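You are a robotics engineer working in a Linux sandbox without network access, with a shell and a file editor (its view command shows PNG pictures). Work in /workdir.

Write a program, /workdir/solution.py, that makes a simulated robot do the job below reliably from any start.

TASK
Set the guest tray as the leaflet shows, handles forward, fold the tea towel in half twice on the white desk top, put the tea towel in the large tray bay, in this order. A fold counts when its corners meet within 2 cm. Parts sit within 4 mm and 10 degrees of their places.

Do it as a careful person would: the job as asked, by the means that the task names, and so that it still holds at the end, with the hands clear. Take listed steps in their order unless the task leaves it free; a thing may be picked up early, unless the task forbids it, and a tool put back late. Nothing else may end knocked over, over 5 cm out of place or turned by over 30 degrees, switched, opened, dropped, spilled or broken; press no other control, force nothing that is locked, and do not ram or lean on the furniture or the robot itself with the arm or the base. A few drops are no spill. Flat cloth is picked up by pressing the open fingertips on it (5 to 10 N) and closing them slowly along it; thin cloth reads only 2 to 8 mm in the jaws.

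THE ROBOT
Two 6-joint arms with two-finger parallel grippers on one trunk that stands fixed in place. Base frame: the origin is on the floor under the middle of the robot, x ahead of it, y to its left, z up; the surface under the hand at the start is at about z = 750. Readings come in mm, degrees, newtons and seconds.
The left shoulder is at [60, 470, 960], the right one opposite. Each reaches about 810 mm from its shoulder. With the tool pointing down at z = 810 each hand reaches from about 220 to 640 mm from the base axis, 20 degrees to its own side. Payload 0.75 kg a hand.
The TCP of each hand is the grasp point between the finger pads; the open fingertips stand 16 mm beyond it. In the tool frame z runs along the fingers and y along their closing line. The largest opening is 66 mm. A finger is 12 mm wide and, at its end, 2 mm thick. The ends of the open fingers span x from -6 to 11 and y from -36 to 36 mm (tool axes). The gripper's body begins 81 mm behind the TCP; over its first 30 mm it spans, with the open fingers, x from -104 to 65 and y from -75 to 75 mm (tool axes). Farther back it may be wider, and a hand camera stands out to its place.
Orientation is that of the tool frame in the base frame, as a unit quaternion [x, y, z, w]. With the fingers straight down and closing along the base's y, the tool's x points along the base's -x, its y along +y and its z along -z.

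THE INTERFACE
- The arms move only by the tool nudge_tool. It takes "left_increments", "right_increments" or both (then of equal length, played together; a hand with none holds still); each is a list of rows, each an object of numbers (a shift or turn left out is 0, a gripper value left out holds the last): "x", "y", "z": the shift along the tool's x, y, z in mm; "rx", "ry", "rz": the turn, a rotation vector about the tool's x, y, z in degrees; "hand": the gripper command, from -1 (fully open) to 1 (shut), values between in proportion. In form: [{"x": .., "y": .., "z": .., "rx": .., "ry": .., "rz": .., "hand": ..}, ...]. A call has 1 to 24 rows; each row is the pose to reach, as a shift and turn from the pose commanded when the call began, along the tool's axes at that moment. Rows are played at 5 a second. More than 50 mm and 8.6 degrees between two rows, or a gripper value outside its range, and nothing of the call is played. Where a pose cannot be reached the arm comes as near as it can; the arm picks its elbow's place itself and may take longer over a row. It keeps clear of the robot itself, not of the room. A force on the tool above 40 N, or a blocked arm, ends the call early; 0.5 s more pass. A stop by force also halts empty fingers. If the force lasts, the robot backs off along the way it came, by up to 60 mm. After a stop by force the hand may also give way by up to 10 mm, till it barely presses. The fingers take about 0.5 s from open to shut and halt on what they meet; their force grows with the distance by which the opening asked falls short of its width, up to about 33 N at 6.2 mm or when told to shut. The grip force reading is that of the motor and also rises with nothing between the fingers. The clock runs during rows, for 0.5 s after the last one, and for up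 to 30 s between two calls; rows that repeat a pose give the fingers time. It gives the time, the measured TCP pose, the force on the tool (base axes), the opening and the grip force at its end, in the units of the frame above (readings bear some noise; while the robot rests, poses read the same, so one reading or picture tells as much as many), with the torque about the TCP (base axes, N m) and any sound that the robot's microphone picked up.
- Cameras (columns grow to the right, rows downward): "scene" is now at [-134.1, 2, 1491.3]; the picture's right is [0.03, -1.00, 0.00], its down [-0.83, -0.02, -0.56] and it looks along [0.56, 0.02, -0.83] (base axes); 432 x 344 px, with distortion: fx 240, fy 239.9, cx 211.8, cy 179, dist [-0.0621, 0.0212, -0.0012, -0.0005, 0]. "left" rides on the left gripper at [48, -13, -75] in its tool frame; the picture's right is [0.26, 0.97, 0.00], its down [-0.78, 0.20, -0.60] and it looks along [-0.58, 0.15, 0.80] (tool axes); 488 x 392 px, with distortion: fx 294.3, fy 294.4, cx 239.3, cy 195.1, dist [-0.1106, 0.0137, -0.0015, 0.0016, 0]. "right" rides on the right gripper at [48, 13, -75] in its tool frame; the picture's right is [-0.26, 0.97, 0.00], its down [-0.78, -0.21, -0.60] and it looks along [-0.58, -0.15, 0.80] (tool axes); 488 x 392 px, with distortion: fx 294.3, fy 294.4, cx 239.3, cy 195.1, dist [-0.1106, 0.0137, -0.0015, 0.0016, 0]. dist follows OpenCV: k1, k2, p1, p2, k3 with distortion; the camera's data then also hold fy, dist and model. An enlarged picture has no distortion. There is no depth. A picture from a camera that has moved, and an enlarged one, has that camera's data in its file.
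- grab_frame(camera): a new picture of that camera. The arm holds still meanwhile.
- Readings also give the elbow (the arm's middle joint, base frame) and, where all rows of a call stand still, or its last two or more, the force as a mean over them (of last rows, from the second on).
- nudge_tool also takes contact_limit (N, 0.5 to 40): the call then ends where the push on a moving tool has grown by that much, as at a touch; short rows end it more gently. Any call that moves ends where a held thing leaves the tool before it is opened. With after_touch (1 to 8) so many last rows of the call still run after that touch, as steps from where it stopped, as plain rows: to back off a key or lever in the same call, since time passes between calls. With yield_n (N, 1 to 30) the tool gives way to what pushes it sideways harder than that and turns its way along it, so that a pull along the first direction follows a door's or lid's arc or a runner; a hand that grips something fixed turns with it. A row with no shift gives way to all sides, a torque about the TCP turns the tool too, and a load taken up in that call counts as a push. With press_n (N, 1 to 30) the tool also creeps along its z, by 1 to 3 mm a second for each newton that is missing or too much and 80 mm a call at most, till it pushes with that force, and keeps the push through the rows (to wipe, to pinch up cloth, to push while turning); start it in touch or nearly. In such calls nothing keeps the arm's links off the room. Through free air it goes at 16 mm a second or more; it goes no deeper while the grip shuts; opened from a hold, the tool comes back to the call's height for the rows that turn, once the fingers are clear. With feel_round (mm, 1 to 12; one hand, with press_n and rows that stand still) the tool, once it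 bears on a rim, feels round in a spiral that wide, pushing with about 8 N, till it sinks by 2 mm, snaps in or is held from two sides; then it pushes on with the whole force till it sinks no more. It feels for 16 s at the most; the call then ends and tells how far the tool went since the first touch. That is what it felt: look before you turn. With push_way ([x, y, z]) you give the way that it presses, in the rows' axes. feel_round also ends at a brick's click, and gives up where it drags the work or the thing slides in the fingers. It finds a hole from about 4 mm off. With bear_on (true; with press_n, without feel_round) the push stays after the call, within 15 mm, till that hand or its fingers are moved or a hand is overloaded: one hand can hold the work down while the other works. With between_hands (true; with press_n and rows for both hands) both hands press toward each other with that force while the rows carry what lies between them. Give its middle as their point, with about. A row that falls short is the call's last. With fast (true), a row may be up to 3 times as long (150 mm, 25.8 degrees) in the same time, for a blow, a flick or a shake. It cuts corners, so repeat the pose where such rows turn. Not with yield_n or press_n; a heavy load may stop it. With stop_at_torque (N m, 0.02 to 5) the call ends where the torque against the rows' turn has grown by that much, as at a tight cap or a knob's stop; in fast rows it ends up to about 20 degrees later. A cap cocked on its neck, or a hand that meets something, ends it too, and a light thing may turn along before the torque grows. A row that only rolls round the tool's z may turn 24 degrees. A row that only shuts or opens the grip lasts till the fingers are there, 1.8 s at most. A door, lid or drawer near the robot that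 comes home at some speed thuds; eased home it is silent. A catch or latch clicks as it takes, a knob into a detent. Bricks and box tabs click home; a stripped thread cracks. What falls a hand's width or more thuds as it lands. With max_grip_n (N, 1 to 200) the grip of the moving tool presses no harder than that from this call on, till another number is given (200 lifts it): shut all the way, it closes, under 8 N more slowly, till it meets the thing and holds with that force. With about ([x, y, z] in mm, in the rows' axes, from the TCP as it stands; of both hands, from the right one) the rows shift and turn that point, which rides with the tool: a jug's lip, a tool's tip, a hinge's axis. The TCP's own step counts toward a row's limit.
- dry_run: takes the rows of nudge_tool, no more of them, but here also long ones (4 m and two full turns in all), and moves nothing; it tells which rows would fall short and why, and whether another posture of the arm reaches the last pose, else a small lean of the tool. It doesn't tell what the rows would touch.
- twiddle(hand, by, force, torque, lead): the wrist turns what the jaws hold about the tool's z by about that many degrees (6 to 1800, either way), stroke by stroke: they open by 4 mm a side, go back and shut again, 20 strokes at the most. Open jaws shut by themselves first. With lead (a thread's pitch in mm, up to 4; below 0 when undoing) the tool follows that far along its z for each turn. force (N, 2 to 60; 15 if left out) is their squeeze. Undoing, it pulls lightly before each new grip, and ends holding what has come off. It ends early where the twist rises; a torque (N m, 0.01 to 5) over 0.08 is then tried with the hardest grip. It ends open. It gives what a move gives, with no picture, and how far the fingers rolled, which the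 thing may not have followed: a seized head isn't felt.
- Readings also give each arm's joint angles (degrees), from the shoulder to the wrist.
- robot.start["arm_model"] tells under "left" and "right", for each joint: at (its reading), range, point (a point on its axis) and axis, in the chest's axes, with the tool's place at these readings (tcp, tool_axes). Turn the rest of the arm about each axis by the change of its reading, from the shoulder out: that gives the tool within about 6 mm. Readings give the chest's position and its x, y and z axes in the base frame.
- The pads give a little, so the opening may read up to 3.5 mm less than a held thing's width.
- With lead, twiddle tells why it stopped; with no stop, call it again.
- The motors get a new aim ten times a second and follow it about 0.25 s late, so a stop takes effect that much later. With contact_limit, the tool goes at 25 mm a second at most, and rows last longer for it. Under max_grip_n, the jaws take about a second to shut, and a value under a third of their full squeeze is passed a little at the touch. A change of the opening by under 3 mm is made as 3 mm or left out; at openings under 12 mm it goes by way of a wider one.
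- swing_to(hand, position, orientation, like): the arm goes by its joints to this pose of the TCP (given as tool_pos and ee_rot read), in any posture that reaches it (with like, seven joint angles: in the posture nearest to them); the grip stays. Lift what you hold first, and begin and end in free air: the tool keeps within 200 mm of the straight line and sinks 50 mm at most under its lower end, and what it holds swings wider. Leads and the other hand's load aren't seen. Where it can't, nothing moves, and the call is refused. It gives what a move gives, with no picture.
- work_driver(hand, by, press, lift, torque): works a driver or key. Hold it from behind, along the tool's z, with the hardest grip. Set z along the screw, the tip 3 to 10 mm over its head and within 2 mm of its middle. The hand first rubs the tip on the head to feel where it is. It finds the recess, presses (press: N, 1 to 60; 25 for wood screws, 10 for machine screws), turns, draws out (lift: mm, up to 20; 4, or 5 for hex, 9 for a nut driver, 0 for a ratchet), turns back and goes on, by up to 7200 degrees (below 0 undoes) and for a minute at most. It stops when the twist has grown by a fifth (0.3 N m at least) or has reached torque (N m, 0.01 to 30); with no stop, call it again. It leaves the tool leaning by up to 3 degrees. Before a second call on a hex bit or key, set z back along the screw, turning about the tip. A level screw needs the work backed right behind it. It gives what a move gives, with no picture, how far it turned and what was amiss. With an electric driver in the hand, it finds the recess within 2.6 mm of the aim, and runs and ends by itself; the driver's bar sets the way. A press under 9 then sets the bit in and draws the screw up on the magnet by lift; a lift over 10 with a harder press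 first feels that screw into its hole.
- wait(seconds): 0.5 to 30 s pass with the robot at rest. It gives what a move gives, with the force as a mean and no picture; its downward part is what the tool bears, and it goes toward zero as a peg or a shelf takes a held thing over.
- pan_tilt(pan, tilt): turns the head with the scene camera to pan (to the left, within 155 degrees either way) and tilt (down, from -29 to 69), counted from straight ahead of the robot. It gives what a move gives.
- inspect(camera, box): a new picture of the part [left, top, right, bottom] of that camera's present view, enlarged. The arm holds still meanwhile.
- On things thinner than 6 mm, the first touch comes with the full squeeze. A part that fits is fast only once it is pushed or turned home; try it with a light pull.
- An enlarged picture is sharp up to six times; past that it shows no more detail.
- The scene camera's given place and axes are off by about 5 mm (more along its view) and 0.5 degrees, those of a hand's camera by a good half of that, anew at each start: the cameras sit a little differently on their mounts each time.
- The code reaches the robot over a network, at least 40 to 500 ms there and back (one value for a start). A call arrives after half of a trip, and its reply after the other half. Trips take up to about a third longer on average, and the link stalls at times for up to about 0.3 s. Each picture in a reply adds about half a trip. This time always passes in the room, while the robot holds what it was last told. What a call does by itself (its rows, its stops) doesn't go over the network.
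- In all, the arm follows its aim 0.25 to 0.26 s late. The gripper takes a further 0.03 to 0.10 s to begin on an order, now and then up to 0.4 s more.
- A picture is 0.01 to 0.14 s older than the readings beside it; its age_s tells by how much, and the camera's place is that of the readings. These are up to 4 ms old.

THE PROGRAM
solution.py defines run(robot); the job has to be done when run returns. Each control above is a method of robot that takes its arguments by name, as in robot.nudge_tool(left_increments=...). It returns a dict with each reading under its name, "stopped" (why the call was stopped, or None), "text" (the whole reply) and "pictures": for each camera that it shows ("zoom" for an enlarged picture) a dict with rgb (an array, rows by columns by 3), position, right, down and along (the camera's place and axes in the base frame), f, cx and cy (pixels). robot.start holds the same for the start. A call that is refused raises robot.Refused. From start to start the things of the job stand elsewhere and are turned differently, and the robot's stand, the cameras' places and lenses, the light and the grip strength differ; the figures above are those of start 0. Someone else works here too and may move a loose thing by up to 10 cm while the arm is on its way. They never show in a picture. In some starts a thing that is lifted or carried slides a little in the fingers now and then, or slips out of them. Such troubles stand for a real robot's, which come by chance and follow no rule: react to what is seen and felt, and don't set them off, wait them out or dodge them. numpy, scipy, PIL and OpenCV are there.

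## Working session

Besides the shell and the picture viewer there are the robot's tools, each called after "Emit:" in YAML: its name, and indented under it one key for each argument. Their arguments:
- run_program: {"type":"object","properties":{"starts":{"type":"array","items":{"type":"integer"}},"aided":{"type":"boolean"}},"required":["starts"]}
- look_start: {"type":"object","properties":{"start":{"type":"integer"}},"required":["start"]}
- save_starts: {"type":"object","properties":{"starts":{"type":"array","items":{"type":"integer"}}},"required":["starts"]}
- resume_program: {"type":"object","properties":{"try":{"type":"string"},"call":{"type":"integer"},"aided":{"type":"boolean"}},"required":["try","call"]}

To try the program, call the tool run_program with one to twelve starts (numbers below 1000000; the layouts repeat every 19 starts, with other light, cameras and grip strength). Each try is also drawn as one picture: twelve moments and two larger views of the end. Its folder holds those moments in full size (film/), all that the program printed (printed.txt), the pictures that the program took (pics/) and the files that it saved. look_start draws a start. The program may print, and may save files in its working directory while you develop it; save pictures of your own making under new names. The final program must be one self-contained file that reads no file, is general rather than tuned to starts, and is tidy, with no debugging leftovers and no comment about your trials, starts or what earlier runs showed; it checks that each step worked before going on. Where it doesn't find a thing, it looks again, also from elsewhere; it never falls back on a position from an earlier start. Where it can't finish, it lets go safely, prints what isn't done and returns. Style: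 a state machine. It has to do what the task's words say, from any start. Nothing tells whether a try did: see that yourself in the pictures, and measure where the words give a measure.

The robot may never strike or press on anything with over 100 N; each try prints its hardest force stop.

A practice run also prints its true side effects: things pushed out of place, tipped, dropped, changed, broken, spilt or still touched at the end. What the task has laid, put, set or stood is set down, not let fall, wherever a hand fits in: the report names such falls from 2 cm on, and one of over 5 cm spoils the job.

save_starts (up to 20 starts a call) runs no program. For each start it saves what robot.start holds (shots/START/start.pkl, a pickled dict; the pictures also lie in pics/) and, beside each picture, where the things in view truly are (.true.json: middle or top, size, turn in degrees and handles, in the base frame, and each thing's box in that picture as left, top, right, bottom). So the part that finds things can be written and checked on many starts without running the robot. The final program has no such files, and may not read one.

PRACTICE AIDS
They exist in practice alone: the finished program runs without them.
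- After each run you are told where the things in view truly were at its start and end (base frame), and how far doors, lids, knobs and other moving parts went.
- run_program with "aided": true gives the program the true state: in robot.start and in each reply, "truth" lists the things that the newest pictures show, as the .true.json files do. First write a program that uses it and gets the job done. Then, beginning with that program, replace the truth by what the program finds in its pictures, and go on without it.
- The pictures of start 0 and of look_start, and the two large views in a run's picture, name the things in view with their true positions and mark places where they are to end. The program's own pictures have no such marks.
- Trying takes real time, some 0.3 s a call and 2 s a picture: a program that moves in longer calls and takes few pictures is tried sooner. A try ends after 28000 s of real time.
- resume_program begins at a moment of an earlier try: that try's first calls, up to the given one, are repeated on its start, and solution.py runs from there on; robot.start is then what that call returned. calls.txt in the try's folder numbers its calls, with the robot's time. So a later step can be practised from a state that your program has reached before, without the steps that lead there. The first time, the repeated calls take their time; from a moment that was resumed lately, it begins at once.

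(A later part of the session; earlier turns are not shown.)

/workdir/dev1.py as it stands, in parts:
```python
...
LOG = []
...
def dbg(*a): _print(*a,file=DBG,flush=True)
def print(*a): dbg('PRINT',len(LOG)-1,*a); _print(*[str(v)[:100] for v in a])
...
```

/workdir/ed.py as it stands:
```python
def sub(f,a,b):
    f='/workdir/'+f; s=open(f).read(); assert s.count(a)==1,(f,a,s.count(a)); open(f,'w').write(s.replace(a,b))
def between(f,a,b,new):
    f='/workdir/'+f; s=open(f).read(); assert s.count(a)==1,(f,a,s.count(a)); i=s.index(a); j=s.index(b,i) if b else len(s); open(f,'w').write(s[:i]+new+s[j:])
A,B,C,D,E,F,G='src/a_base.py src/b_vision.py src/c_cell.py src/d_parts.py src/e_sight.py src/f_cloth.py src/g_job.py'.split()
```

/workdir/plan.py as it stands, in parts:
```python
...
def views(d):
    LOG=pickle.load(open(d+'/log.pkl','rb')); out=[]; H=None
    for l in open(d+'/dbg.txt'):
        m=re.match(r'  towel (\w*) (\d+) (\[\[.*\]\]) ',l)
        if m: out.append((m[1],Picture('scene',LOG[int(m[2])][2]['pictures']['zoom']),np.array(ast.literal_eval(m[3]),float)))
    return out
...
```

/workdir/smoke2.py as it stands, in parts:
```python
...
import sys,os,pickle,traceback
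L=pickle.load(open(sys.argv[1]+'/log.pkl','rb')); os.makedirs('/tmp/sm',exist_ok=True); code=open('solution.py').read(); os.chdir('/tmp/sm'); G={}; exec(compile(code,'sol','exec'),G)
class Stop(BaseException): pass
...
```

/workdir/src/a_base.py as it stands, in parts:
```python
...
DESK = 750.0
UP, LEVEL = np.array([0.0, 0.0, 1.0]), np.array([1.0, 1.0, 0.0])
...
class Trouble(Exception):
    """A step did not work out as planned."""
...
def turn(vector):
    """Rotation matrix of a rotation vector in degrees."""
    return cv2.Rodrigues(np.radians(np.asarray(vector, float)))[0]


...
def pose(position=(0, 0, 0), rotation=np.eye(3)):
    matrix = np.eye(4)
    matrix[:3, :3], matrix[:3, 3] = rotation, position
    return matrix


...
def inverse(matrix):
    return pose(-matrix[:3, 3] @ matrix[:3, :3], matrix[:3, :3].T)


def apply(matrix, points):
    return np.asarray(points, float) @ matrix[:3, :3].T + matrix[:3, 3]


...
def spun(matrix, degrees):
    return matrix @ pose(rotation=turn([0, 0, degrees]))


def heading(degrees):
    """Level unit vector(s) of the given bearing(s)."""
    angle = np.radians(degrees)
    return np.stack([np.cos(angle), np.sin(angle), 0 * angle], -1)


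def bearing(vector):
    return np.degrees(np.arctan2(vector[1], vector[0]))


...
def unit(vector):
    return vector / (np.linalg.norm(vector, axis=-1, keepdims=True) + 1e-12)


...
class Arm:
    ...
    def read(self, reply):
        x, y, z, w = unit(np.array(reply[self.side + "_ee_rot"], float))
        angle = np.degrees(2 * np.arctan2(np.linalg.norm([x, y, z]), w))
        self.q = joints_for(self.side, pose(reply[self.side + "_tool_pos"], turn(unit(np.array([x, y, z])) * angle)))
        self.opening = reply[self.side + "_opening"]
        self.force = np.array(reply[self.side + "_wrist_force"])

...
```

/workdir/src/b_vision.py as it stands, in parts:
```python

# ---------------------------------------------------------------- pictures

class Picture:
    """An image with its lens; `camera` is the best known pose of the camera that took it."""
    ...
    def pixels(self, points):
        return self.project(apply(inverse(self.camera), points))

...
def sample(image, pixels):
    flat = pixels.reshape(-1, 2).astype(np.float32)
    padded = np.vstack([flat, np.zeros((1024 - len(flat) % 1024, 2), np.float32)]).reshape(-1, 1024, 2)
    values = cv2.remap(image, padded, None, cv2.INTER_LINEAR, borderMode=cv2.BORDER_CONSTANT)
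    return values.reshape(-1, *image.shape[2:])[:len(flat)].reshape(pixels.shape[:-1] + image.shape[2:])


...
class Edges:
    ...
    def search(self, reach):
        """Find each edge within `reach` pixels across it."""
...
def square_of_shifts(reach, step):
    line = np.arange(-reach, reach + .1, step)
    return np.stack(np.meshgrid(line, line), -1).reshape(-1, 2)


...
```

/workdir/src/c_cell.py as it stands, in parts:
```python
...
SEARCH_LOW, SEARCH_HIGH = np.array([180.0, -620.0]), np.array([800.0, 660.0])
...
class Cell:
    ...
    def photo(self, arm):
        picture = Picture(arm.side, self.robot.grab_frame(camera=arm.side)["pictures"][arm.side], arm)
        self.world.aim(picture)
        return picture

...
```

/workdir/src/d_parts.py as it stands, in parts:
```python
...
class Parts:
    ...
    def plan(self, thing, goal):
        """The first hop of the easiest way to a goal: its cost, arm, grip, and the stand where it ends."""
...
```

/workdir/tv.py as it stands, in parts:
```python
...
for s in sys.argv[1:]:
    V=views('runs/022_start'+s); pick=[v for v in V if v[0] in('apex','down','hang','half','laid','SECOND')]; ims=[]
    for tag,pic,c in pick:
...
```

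View /workdir/v/a.png

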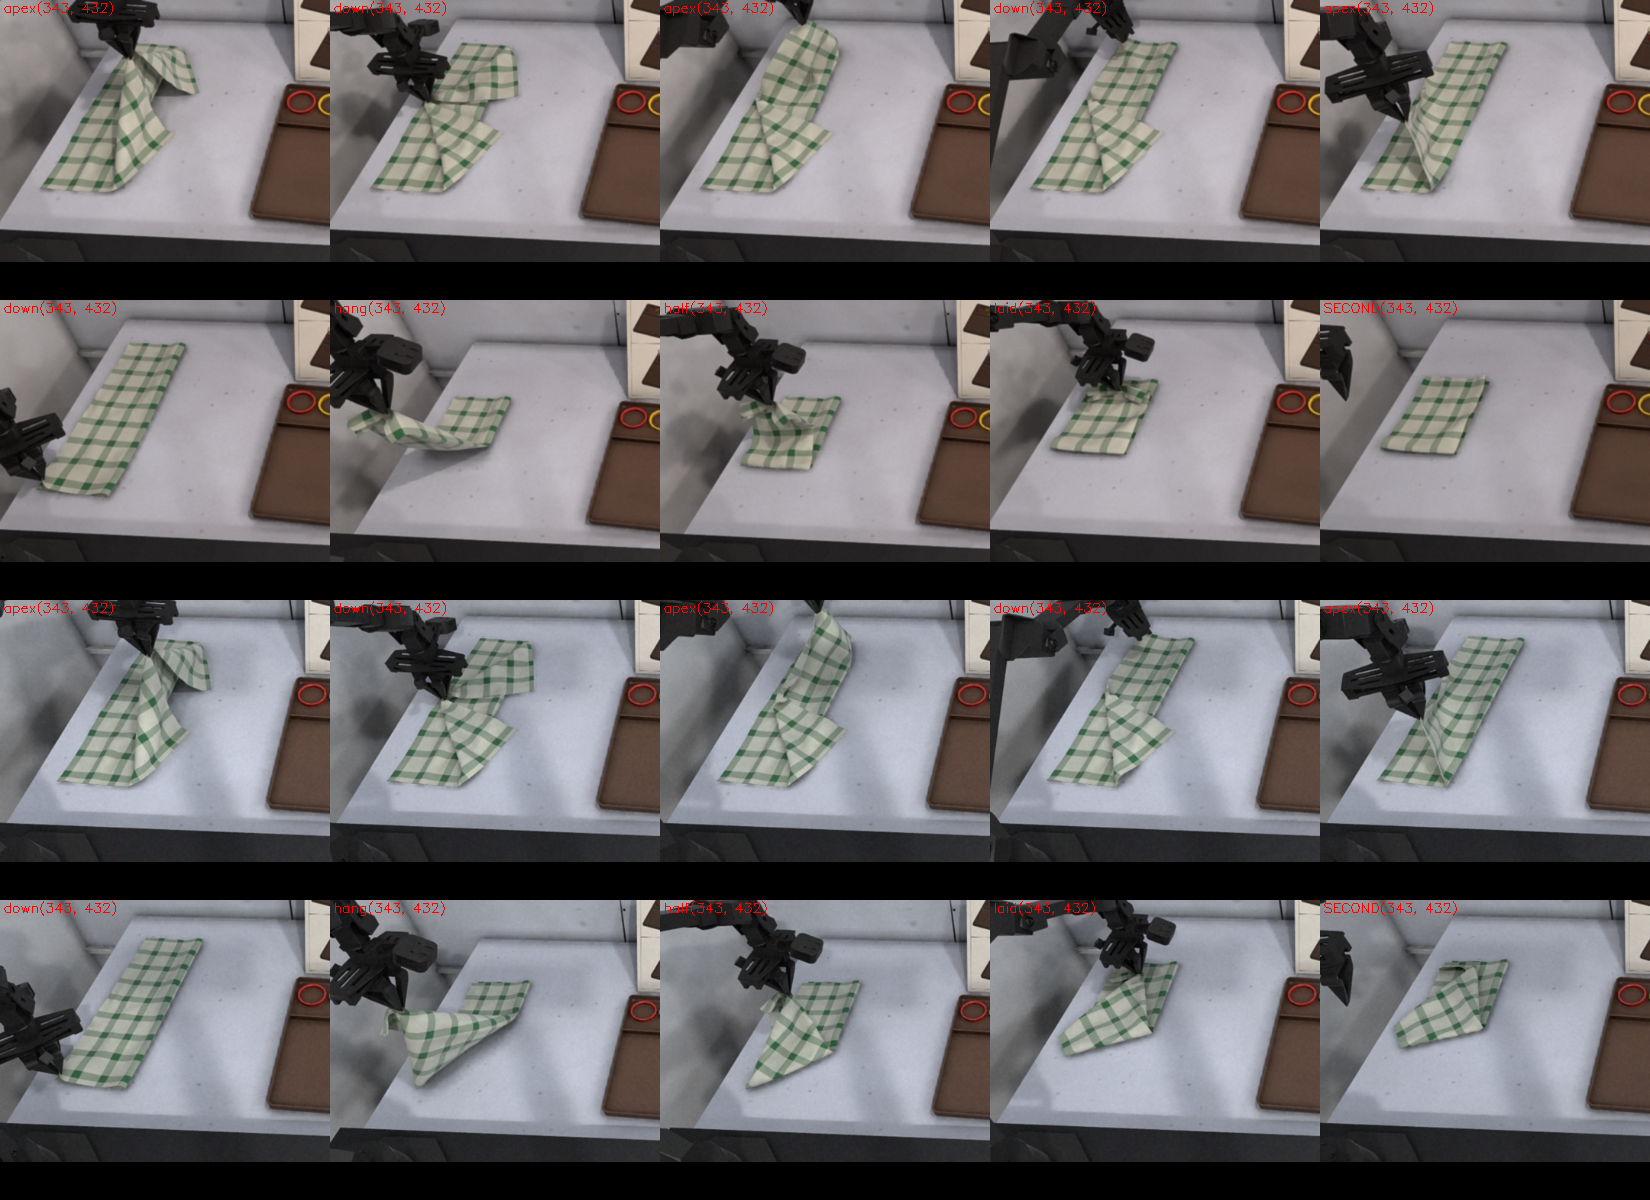

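```bash
cd /workdir && cat > tv2.py <<'E'
import sys; from plan import *
rows=[]
for s in sys.argv[1:]:
    d='runs/022_start'+s; LOG=pickle.load(open(d+'/log.pkl','rb')); ims=[]
    idx=[i for i,l in enumerate(LOG) if l[0] in('inspect','grab_frame')][-6:]
    for i in idx:
        p=list(LOG[i][2]['pictures'].values())[0]['rgb'].astype(float)
        if LOG[i][0]=='inspect': p=p[40:260,30:300]
        im=np.clip(p*140/np.median(p),0,255).astype(np.uint8)[:,:,::-1]; im=cv2.resize(im,(280,225)); cv2.putText(im,s,(3,12),0,.45,(0,0,255),1); ims.append(im)
    rows.append(np.hstack(ims))
cv2.imwrite('v/a.png',np.vstack(rows))
E
python3 tv2.py 207 208 222 227 241 260
```

```text
(no output)
```

View /workdir/v/a.png

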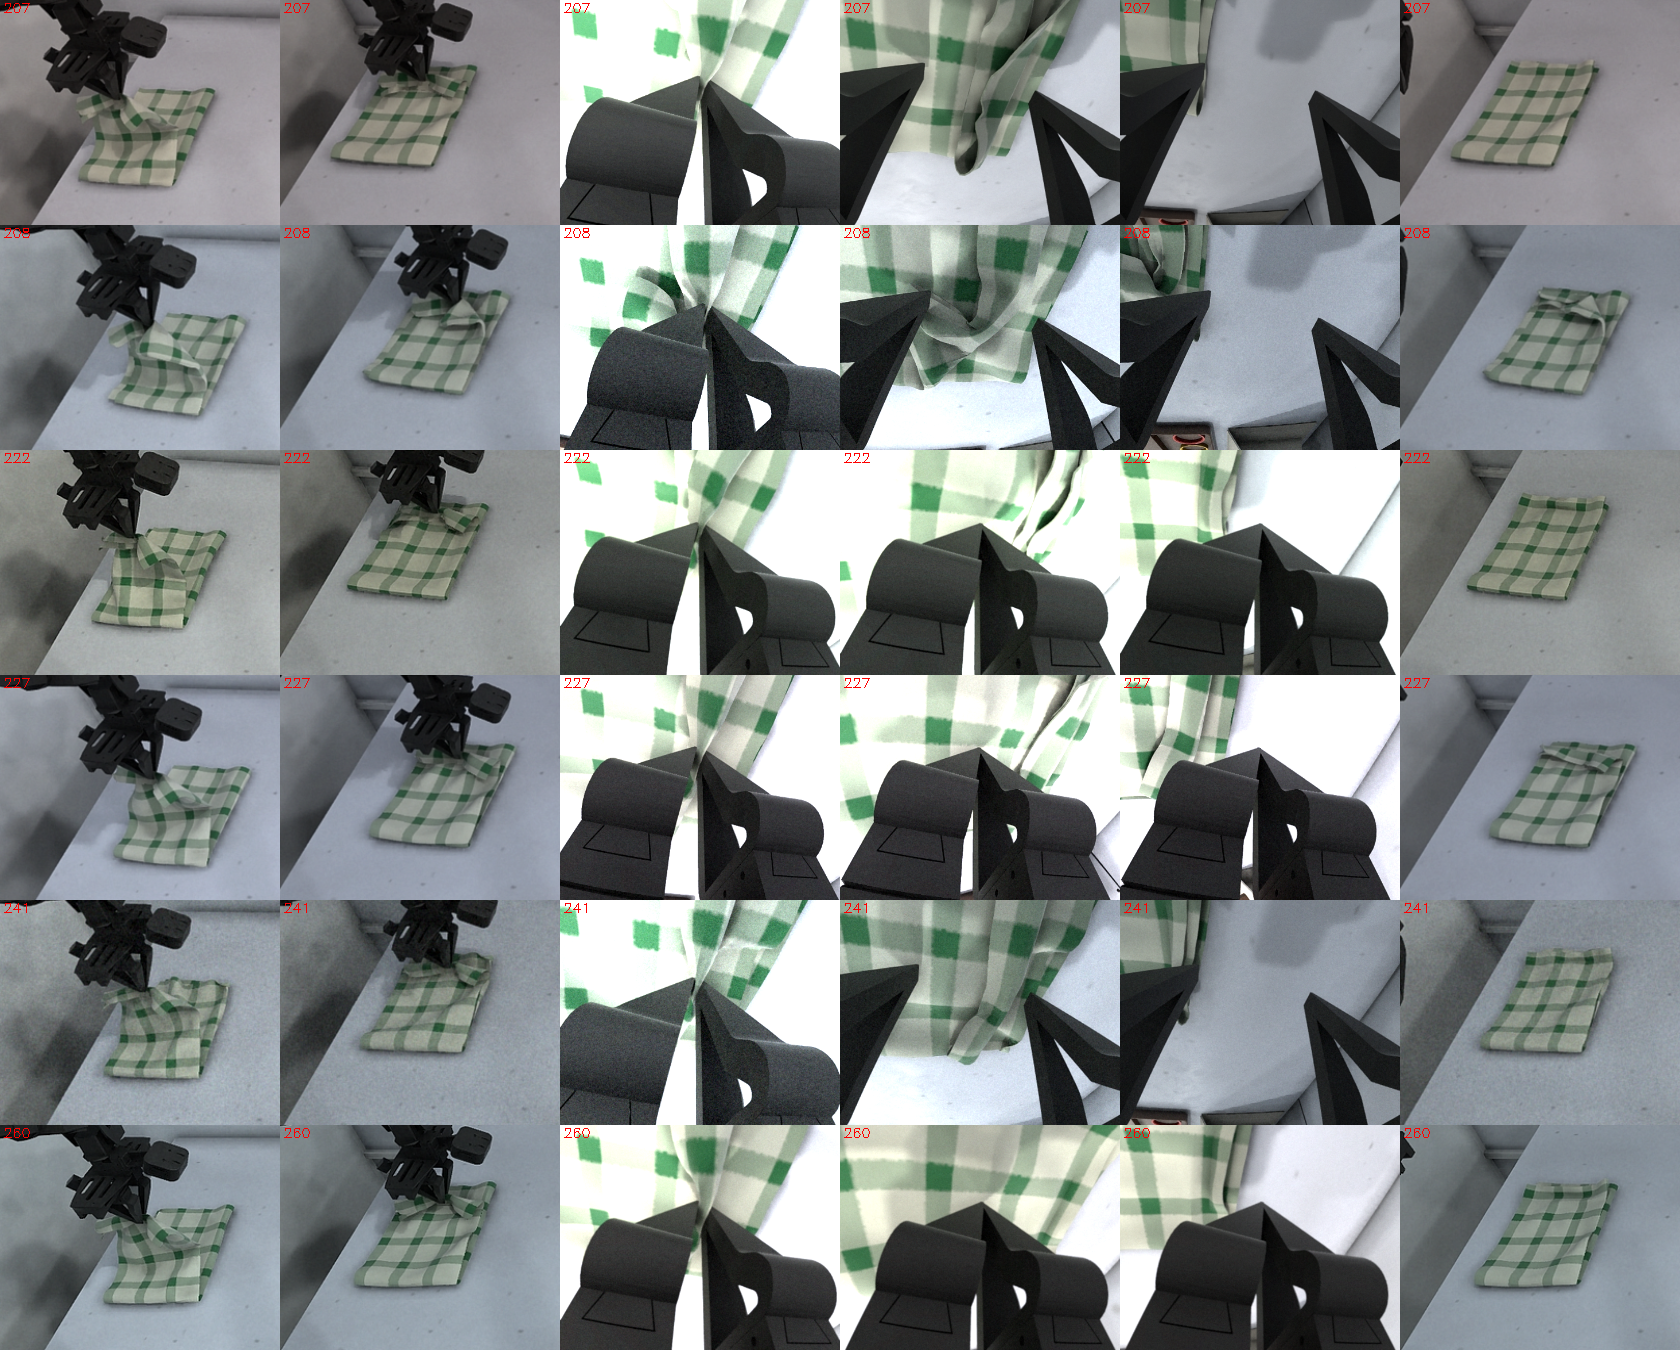

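```bash
cd /workdir && grep -n "def slide" -A9 *.py | head -40; python3 - <<'E'
import re,glob,numpy as np
D=[]
for f in sorted(glob.glob('runs/02[012]_*/dbg.txt')):
    L=open(f).read().split('\n'); r=[]
    for a,b in zip(L,L[1:]):
        if a.startswith('   wedge') and b.startswith('   hand'):
            g=lambda l:np.array(re.search(r'\[(.*)\]',l)[1].split(),float)
            if float(a.split()[-1])>.8 and float(b.split()[-1])>.8: r.append((g(b)-g(a))[:2])
    D+=r
D=np.array(D); print(len(D),D.mean(0),D.std(0),np.percentile(abs(D),95,axis=0))
E
grep -l "left the tool" runs/01[2-9]_*/dbg.txt runs/02[0-2]_*/dbg.txt | wc -l; for f in $(grep -l "left the tool" runs/019_*/dbg.txt runs/02[0-2]_*/dbg.txt); do echo $f; grep -B3 "left the tool" $f | cut -c1-130 | grep -v towel; done | head -50
```

```text
solution.py:610:    def slide(self, picture, thing, reach):
solution.py-611-        """Shift a thing on its level to where the picture shows it best; gives that fit, 0 to 1."""
solution.py-612-        edges = self.edges(picture, thing, self.x, self.frames(picture, self.x), 32)
solution.py-613-        if len(edges.points) < 10:
solution.py-614-            return 0.0
solution.py-615-        top = self.top(thing)
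solution.py-616-        slopes = picture.pixels(top + np.eye(3)[:2]) - picture.pixels(top)
solution.py-617-        shifts = square_of_shifts(reach, max(reach / 24, 1 / abs(slopes).max()))
solution.py-618-        best = shifts[np.argmax(edges.scores(shifts @ slopes))]
solution.py-619-        self.x[thing.slots[:2]] += best
68 [-0.11029412 -0.44117647] [1.52875764 1.28775172] [3. 3.]
6
runs/019_start241/dbg.txt
    closed 88 g [330.9 510.1 753. ] yaw -95 off [-4.5  0.8  0.1] open 2.4
    led [348.5 508.5 780.4] stopped in row 4 (left hand): the held thing left the tool;  open 0.0
runs/021_start203/dbg.txt
    pressed [-1.6  0.5 -0.3] roll 3.8276107690909154 wanted 2.99862940950203
    closed 91 g [323.2 514.5 753. ] yaw -93 off [-5.8  0.6 -1. ] open 2.2
    led [317.7 514.5 778.4] stopped in row 4 (left hand): the held thing left the tool;  open 0.9
runs/022_start264/dbg.txt
   hand [-1. -1. -1.] 56 0.89920723
    closed 51 g [532.3 452.5 751. ] yaw -34 off [2.1 2.1 1.4] open 4.0
    led [540.4 462.  774.3] stopped in row 4 (left hand): the held thing left the tool;  open 0.0
```

```bash
cd /workdir && cat > tv3.py <<'E'
import sys; from plan import *
ims=[]
for d in sorted(glob.glob('runs/022_*'))+sorted(glob.glob('runs/021_*'))[:0]:
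    V=views(d); tag,pic,c=[v for v in V if v[0]=='MID'][0]
    pts,rgb,sh=pic.plan(753,(220,130),(790,670),2); rgb=cv2.GaussianBlur(rgb,(0,0),.7); l=np.log(rgb+3)
    y=l[...,1]-l[...,2]; g=l[...,1]-l[...,0]; y-=np.percentile(y[sh],25); g-=np.percentile(g[sh],25)
    f=lambda a:cv2.applyColorMap(np.clip((a+.05)/.3*255,0,255).astype(np.uint8),cv2.COLORMAP_JET)[::-1,::-1]
    ims.append(np.vstack([f(y),f(g)]))
cv2.imwrite('v/a.png',np.vstack([np.hstack(ims[:6]),np.hstack(ims[6:12])]))
E
python3 tv3.py
```

```text
(no output)
```

View /workdir/v/a.png

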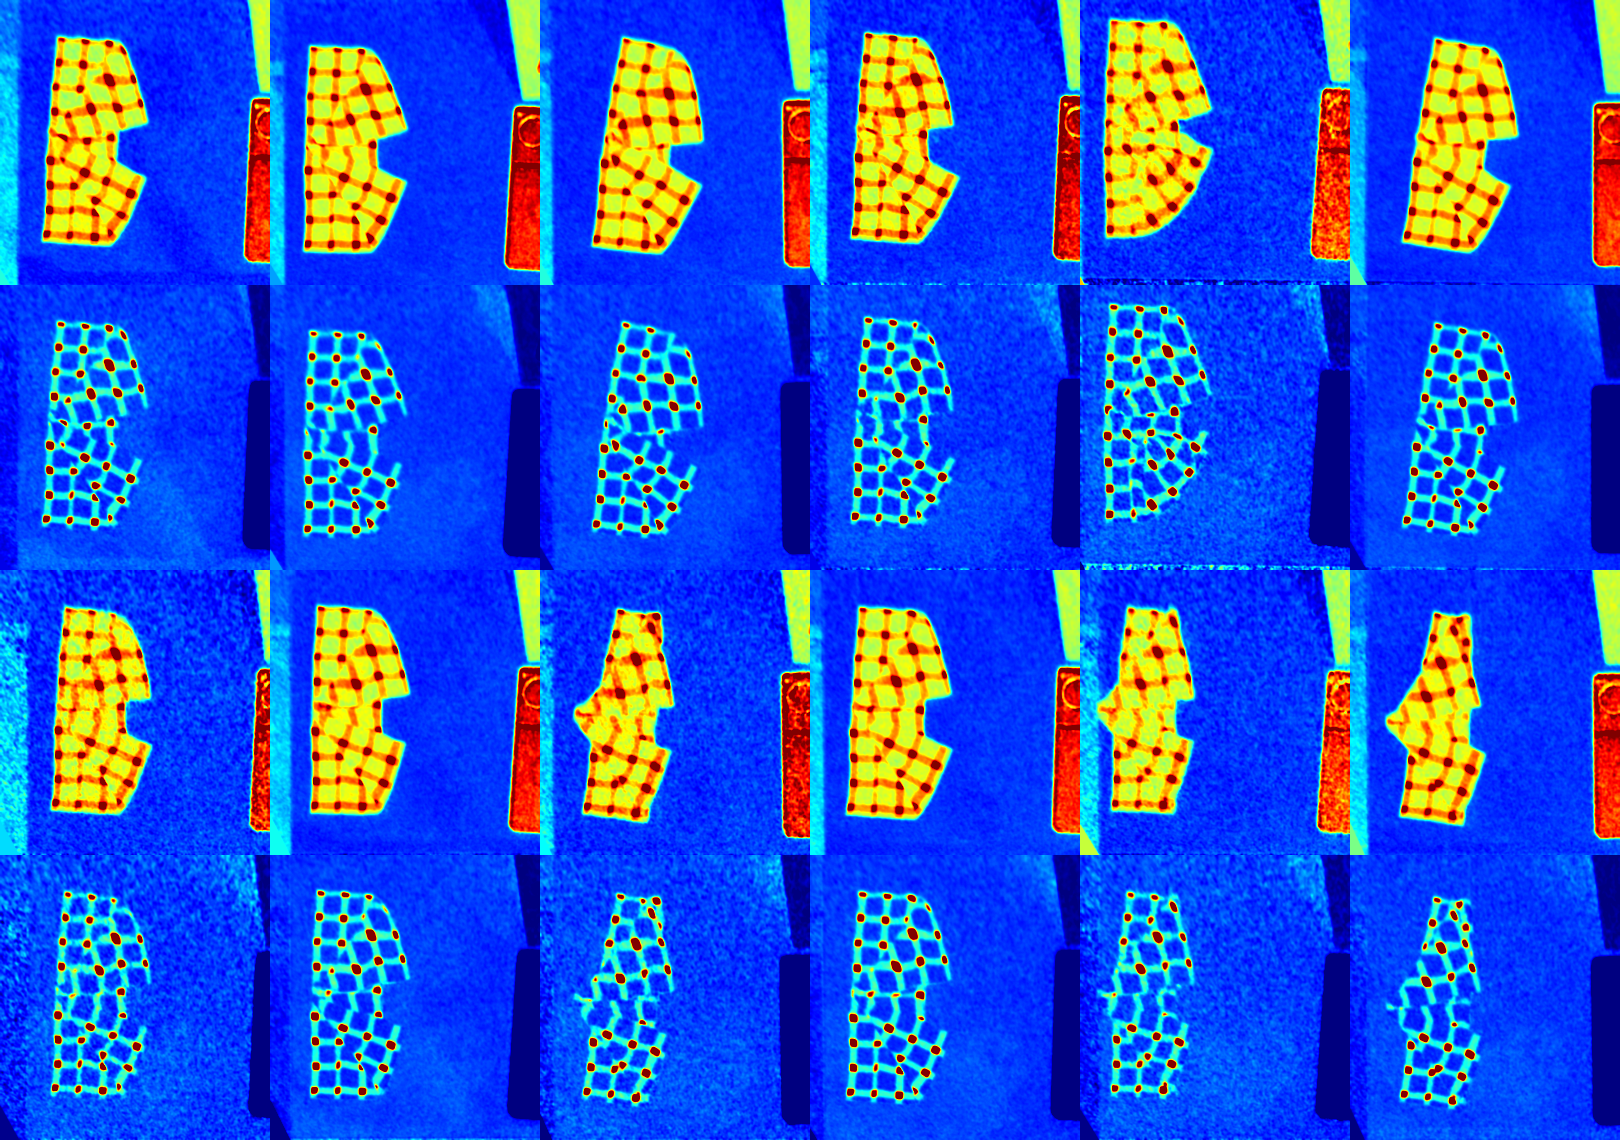

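```bash
cd /workdir && cat > src/e_sight.py <<'E'


# ------------------------------------------------------------ seeing the towel

TOWEL_LENGTH, TOWEL_WIDTH = 416.0, 296.0
TOWEL_LEVEL = DESK + 3


def patch(xs, ys, step=4.0):
    """Grid points that fill a level rectangle, given by its ranges in x and y."""
    return np.mgrid[xs[0]:xs[1]:step, ys[0]:ys[1]:step, 0:1].reshape(3, -1).T


def lying(point, degrees):
    """A level frame on the towel, with its x along this bearing."""
    return pose(point * LEVEL + TOWEL_LEVEL * UP, turn([0, 0, degrees]))


class Sight:
    """A picture read as cloth: the towel is warmer in tone than the desk, and its stripes are green."""

    def __init__(self, picture):
        self.picture = picture
        red, green, blue = np.moveaxis(np.log(cv2.GaussianBlur(picture.rgb, (0, 0), .7) + 6), -1, 0)
        warmth, stripes = green - blue, green - red
        lit = (green > np.percentile(green, 85) - .7) & (picture.clear > .99)
        desk = lit & (abs(warmth - np.percentile(warmth[lit], 15)) < .04)
        warmth, stripes = warmth - np.median(warmth[desk]), stripes - np.median(stripes[desk])
        cloth = np.clip((warmth - np.maximum(.5 * stripes, -1.5 * stripes - .02) - .068) / .04, -1, 1)
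        told = ((green > np.median(green[desk]) - 1.1) | (stripes > .15)) * picture.clear
        self.features = np.dstack([cloth, np.clip(stripes / .12, 0, 2), np.ones_like(cloth)]) * told[..., None]

    def at(self, points):
        """For each point: towel (1) or not (-1), how green, and whether the picture tells."""
        return sample(self.features, self.picture.pixels(points))

    def cover(self, points):
        """The share of these points that the towel covers."""
        cloth, _, told = self.at(points).T
        return (cloth > 0).sum() / max(told.sum(), 1)

    def outline(self, low=SEARCH_LOW, high=SEARCH_HIGH):
        """Points round the largest striped patch within a box."""
        points = self.picture.plan(TOWEL_LEVEL, low, high, 1.5)[0]
        cloth, stripes, _ = np.moveaxis(self.at(points), -1, 0)
        mask = cv2.morphologyEx((cloth > 0).astype(np.uint8), cv2.MORPH_OPEN, np.ones((3, 3), np.uint8))
        contours = cv2.findContours(mask, cv2.RETR_EXTERNAL, cv2.CHAIN_APPROX_NONE)[0]
        for contour in sorted(contours, key=cv2.contourArea, reverse=True):
            inside = cv2.drawContours(np.zeros_like(mask), [contour], 0, 1, cv2.FILLED) > 0
            if cv2.contourArea(contour) > 4000 and np.mean(stripes[inside] > .4) > .15:
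                return points[contour[:, 0, 1], contour[:, 0, 0]]
        raise Trouble("the towel is not to be seen")

    def corner(self, near, inward, reach):
        """The best square corner about a point: its place, the bearing that halves it, and its fit (up to 1)."""
        places = near + np.c_[square_of_shifts(reach, 1), np.zeros((2 * reach + 1) ** 2)]
        along, across = np.arange(3, 42, 4.)[:, None, None], np.array([1.5, 4, 7])[:, None]
        rated = []
        for halving in inward + np.arange(-30, 31, 5):
            a, b = heading([halving - 45, halving + 45])
            fits = 0
            for side in (1, -1):
                probes = np.vstack([(along + side * 3) * a + side * across * b, (along + side * 3) * b + side * across * a])
                fits = fits + side * self.at(places[:, None] + probes.reshape(-1, 3))[..., 0].mean(1) / 2
            rated.append((fits.max(), places[fits > fits.max() - .01].mean(0), halving))
        fit, place, halving = max(rated, key=lambda entry: entry[0])
        return place, halving, fit

    def track(self, earlier, frame, marks, ahead=(-18, 18), aside=18, swing=4):
        """Where a frame on the towel has slid since an earlier sight, by the marks (in that frame) that still show."""
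        known = earlier.at(apply(frame, marks))
        marks, known = marks[known[:, 2] > .99], known[known[:, 2] > .99]
        middle = pose(marks.mean(0))
        shifts, angles = patch((ahead[0], ahead[1] + 1), (-aside, aside + 1), 4), np.arange(-swing, swing + .1, 2)
        for _ in range(2):
            rated = []
            for angle in angles:
                turned = apply(spun(middle, angle) @ inverse(middle), marks)
                seen = self.at(apply(frame, shifts[:, None] + turned))
                fits = (np.exp(-2 * ((seen - known) ** 2).sum(-1)) + .5 * (1 - seen[..., 2])).mean(1)
                rated.append((fits.max(), shifts[np.argmax(fits)], angle))
            _, shift, angle = max(rated, key=lambda entry: entry[0])
            shifts, angles = shift + patch((-3, 3.1), (-3, 3.1), 1), angle + np.arange(-1.5, 1.6, .25)
        return frame @ pose(shift) @ spun(middle, angle) @ inverse(middle)
E
cat > offs.py <<'E'
import os,pickle,glob,re,cv2,numpy as np,sys,ast,time
for f in 'a_base b_vision c_cell e_sight'.split(): exec(open(f'src/{f}.py').read())
np.set_printoptions(linewidth=200,suppress=True,precision=1)
def views(d):
    LOG=pickle.load(open(d+'/log.pkl','rb')); out=[]
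    for l in open(d+'/dbg.txt'):
        m=re.match(r'  towel (\w*) (\d+) (\[\[.*\]\]) ',l)
        if m: out.append((m[1],Picture('scene',LOG[int(m[2])][2]['pictures']['zoom']),np.array(ast.literal_eval(m[3]),float)+.5))
    # put the camera right by the flat towel's corners
    S=Sight(out[0][1]); c=out[0][2]; seen=np.array([S.corner(p*LEVEL+UP*752,bearing(c.mean(0)-p),24)[0] for p in c])
    A=cv2.estimateAffinePartial2D(seen[:,:2],c[:,:2],method=cv2.LMEDS)[0]; s=np.hypot(*A[:,0]); th=np.degrees(np.arctan2(A[1,0],A[0,0]))
    for _,pic,_ in out:
        p=pic.camera[:3,3]; pic.camera=pose(np.r_[A@np.r_[p[:2],1],752+(p[2]-752)*s],turn([0,0,th])@pic.camera[:3,:3])
    return out
E
cat > off7.py <<'E'
exec(open('offs.py').read())
for d in sorted(glob.glob('runs/022_*')):
    V=views(d); t=time.time(); r=[d[-3:]]; last=None; n=0
    for tag,pic,c in V:
        S=Sight(pic)
        if tag in('begin','MID','FLAP','MISS'):
            o=S.outline((200,100)); u=unit((c[3]-c[0])*LEVEL); v=np.cross(UP,u)
            c0=S.corner(o[np.argmax(o@(v-u))],bearing(u)-45,10); c3=S.corner(o[np.argmax(o@(v+u))],bearing(u)-135,10)
            last=S,lying(c0[0],bearing(c3[0]-c0[0])),c
            if tag in('begin','MID'): r.append(f'{tag[0]}{(c0[0]-c[0])[:2]}{(c3[0]-c[3])[:2]}{min(c0[2],c3[2]):.2f}')
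        if tag in('apex','hang','half'):
            E,F,ce=last; Lg=np.linalg.norm(ce[3]-ce[0])
            if tag=='apex':
                G=S.track(E,F,patch((-12,Lg+12),(-40,12),5)); T=G@inverse(F); k=[[0,3],[3],[0],[0]][min(n,3)]; n+=1
                r.append(f'a{(apply(T,ce[k].mean(0))-c[k].mean(0))[:2]}/{np.linalg.norm(ce[k].mean(0)-c[k].mean(0)):.0f}')
            else:
                G=S.track(E,F,patch((Lg-70,Lg+14),(-170,16),5),(-150,10),32,10); T=G@inverse(F); r.append(f'h{(apply(T,ce[2:].mean(0))-c[2:].mean(0))[:2]}')
    print(*r,round(time.time()-t,1))
E
OMP_NUM_THREADS=1 python3 off7.py
```

```text
Traceback (most recent call last):
  File "/workdir/off7.py", line 3, in <module>
    V=views(d); t=time.time(); r=[d[-3:]]; last=None; n=0
  File "<string>", line 11, in views
cv2.error: OpenCV(4.12.0) /io/opencv/modules/calib3d/src/ptsetreg.cpp:1108: error: (-215:Assertion failed) count >= 0 && to.checkVector(2) == count in function 'estimateAffinePartial2D'
```

```bash
cd /workdir && python3 - <<'E'
from ed import *
between('offs.py',"    A=cv2.estimateAffinePartial2D","    for _,pic,_ in out:","""    z,w=seen[:,0]+1j*seen[:,1],c[:,0]+1j*c[:,1]; k=np.vdot(z-z.mean(),w-w.mean())/np.vdot(z-z.mean(),z-z.mean()); t=w.mean()-k*z.mean(); s=abs(k); th=np.degrees(np.angle(k)); A=np.array([[k.real,-k.imag,t.real],[k.imag,k.real,t.imag]])
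""")
E
OMP_NUM_THREADS=1 python3 off7.py
```

```text
203 b[ 1.5 -1. ][-3. -1.]0.82 a[-0.7  4.5]/10 M[ 0.  -1.5][-3. -2.]0.80 a[ 1. -1.]/1 a[ 0. -0.]/0 h[-1.7  2.1] h[-1.6  0.9] 1.7
207 b[ 1.3 -0.8][-3.5  0. ]0.82 a[-0.5  4. ]/7 M[-0.5 -1.5][-2.5 -1.5]0.83 a[ 0.  25.5]/1 a[0. 1.]/1 h[-0.9  1.5] h[-0.5  1.3] 1.5
208 b[ 0.5 -2.5][-2.  0.]0.81 a[1.4 6.6]/16 M[ 0.5 -2. ][-1.2 -0.7]0.82 a[ 0. -2.]/2 a[-1.5 -0.4]/1 h[-1.7  1.2] h[-1.3 -0.1] 1.5
222 b[ 1.5 -2. ][-1. -1.]0.84 a[0.4 3.5]/8 M[ 2.7 -0.7][-2.5 -0.5]0.84 a[1.  1.8]/1 a[-0. -0.]/0 h[ 0.4 -0.4] h[ 0.4 -0.4] 1.5
226 b[10.5 10. ][26.7  9.1]0.77 a[0.4 6.6]/13 M[ 9.5 11.5][27.   8.5]0.79 a[-0.1 17.5]/0 a[-1.  0.]/1 h[-4.6 -0.1] h[-8.3  0.9] 1.7
227 b[ 2.  -1.5][-2.2  0.2]0.81 a[-0.2  3.6]/12 M[ 0.5 -3. ][-1. -1.]0.82 a[ 0. -2.]/2 a[-0.4 -0.8]/1 h[-1.7  0.7] h[-0.4  0.4] 1.5
241 b[ 1.  -1.5][-3.  -0.5]0.81 a[-0.7  3.5]/7 M[ 1.7 -0.7][-1.8 -2.2]0.82 a[-1.5 34. ]/1 a[-1.2  0.2]/1 h[-1.4  1.3] h[-0.6  1. ] 1.5
245 b[ 0.3 -2.8][-2.7 -1.2]0.83 a[-0.5  3.5]/10 M[-1. -3.][-0.8 -0.9]0.83 a[-0.1  5.6]/2 a[ 0. -0.]/0 h[-2.5  0.1] h[-2.5  0.1] 1.5
246 b[ 1. -2.][-2.5  0.5]0.83 a[0.3 3.1]/7 M[ 2.  -1.5][-1.8  0.3]0.84 a[ 0. -1.]/1 a[ 0. -0.]/0 h[-0.5 -0.5] h[ 0.2 -0.7] 1.5
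260 b[ 1.2 -2.2][-3.  0.]0.81 a[0.1 3. ]/5 M[ 2. -1.][-1.7 -1.2]0.81 a[-1.1 31.9]/1 a[-0.1  1.1]/2 h[-1.3  0.7] h[-1.   0.6] 1.5
264 b[ 1.5 -1.5][-3.3 -0.4]0.79 a[0.1 3.5]/10 M[2. 0.][-1.5 -0.8]0.77 a[0.2 6.5]/1 a[-1.1  0.1]/1 h[-5.6  4.2] h[-5.8  3.3] 1.6
265 b[ 1.5 -1.5][-1.7 -0.7]0.84 a[0.1 4.1]/11 M[ 2.3 -1.3][-1. -2.]0.84 a[ 1.1 -1.2]/12 a[0.3 1.6]/1 h[-1.9  1.5] h[-0.9  1.1] 1.5
```

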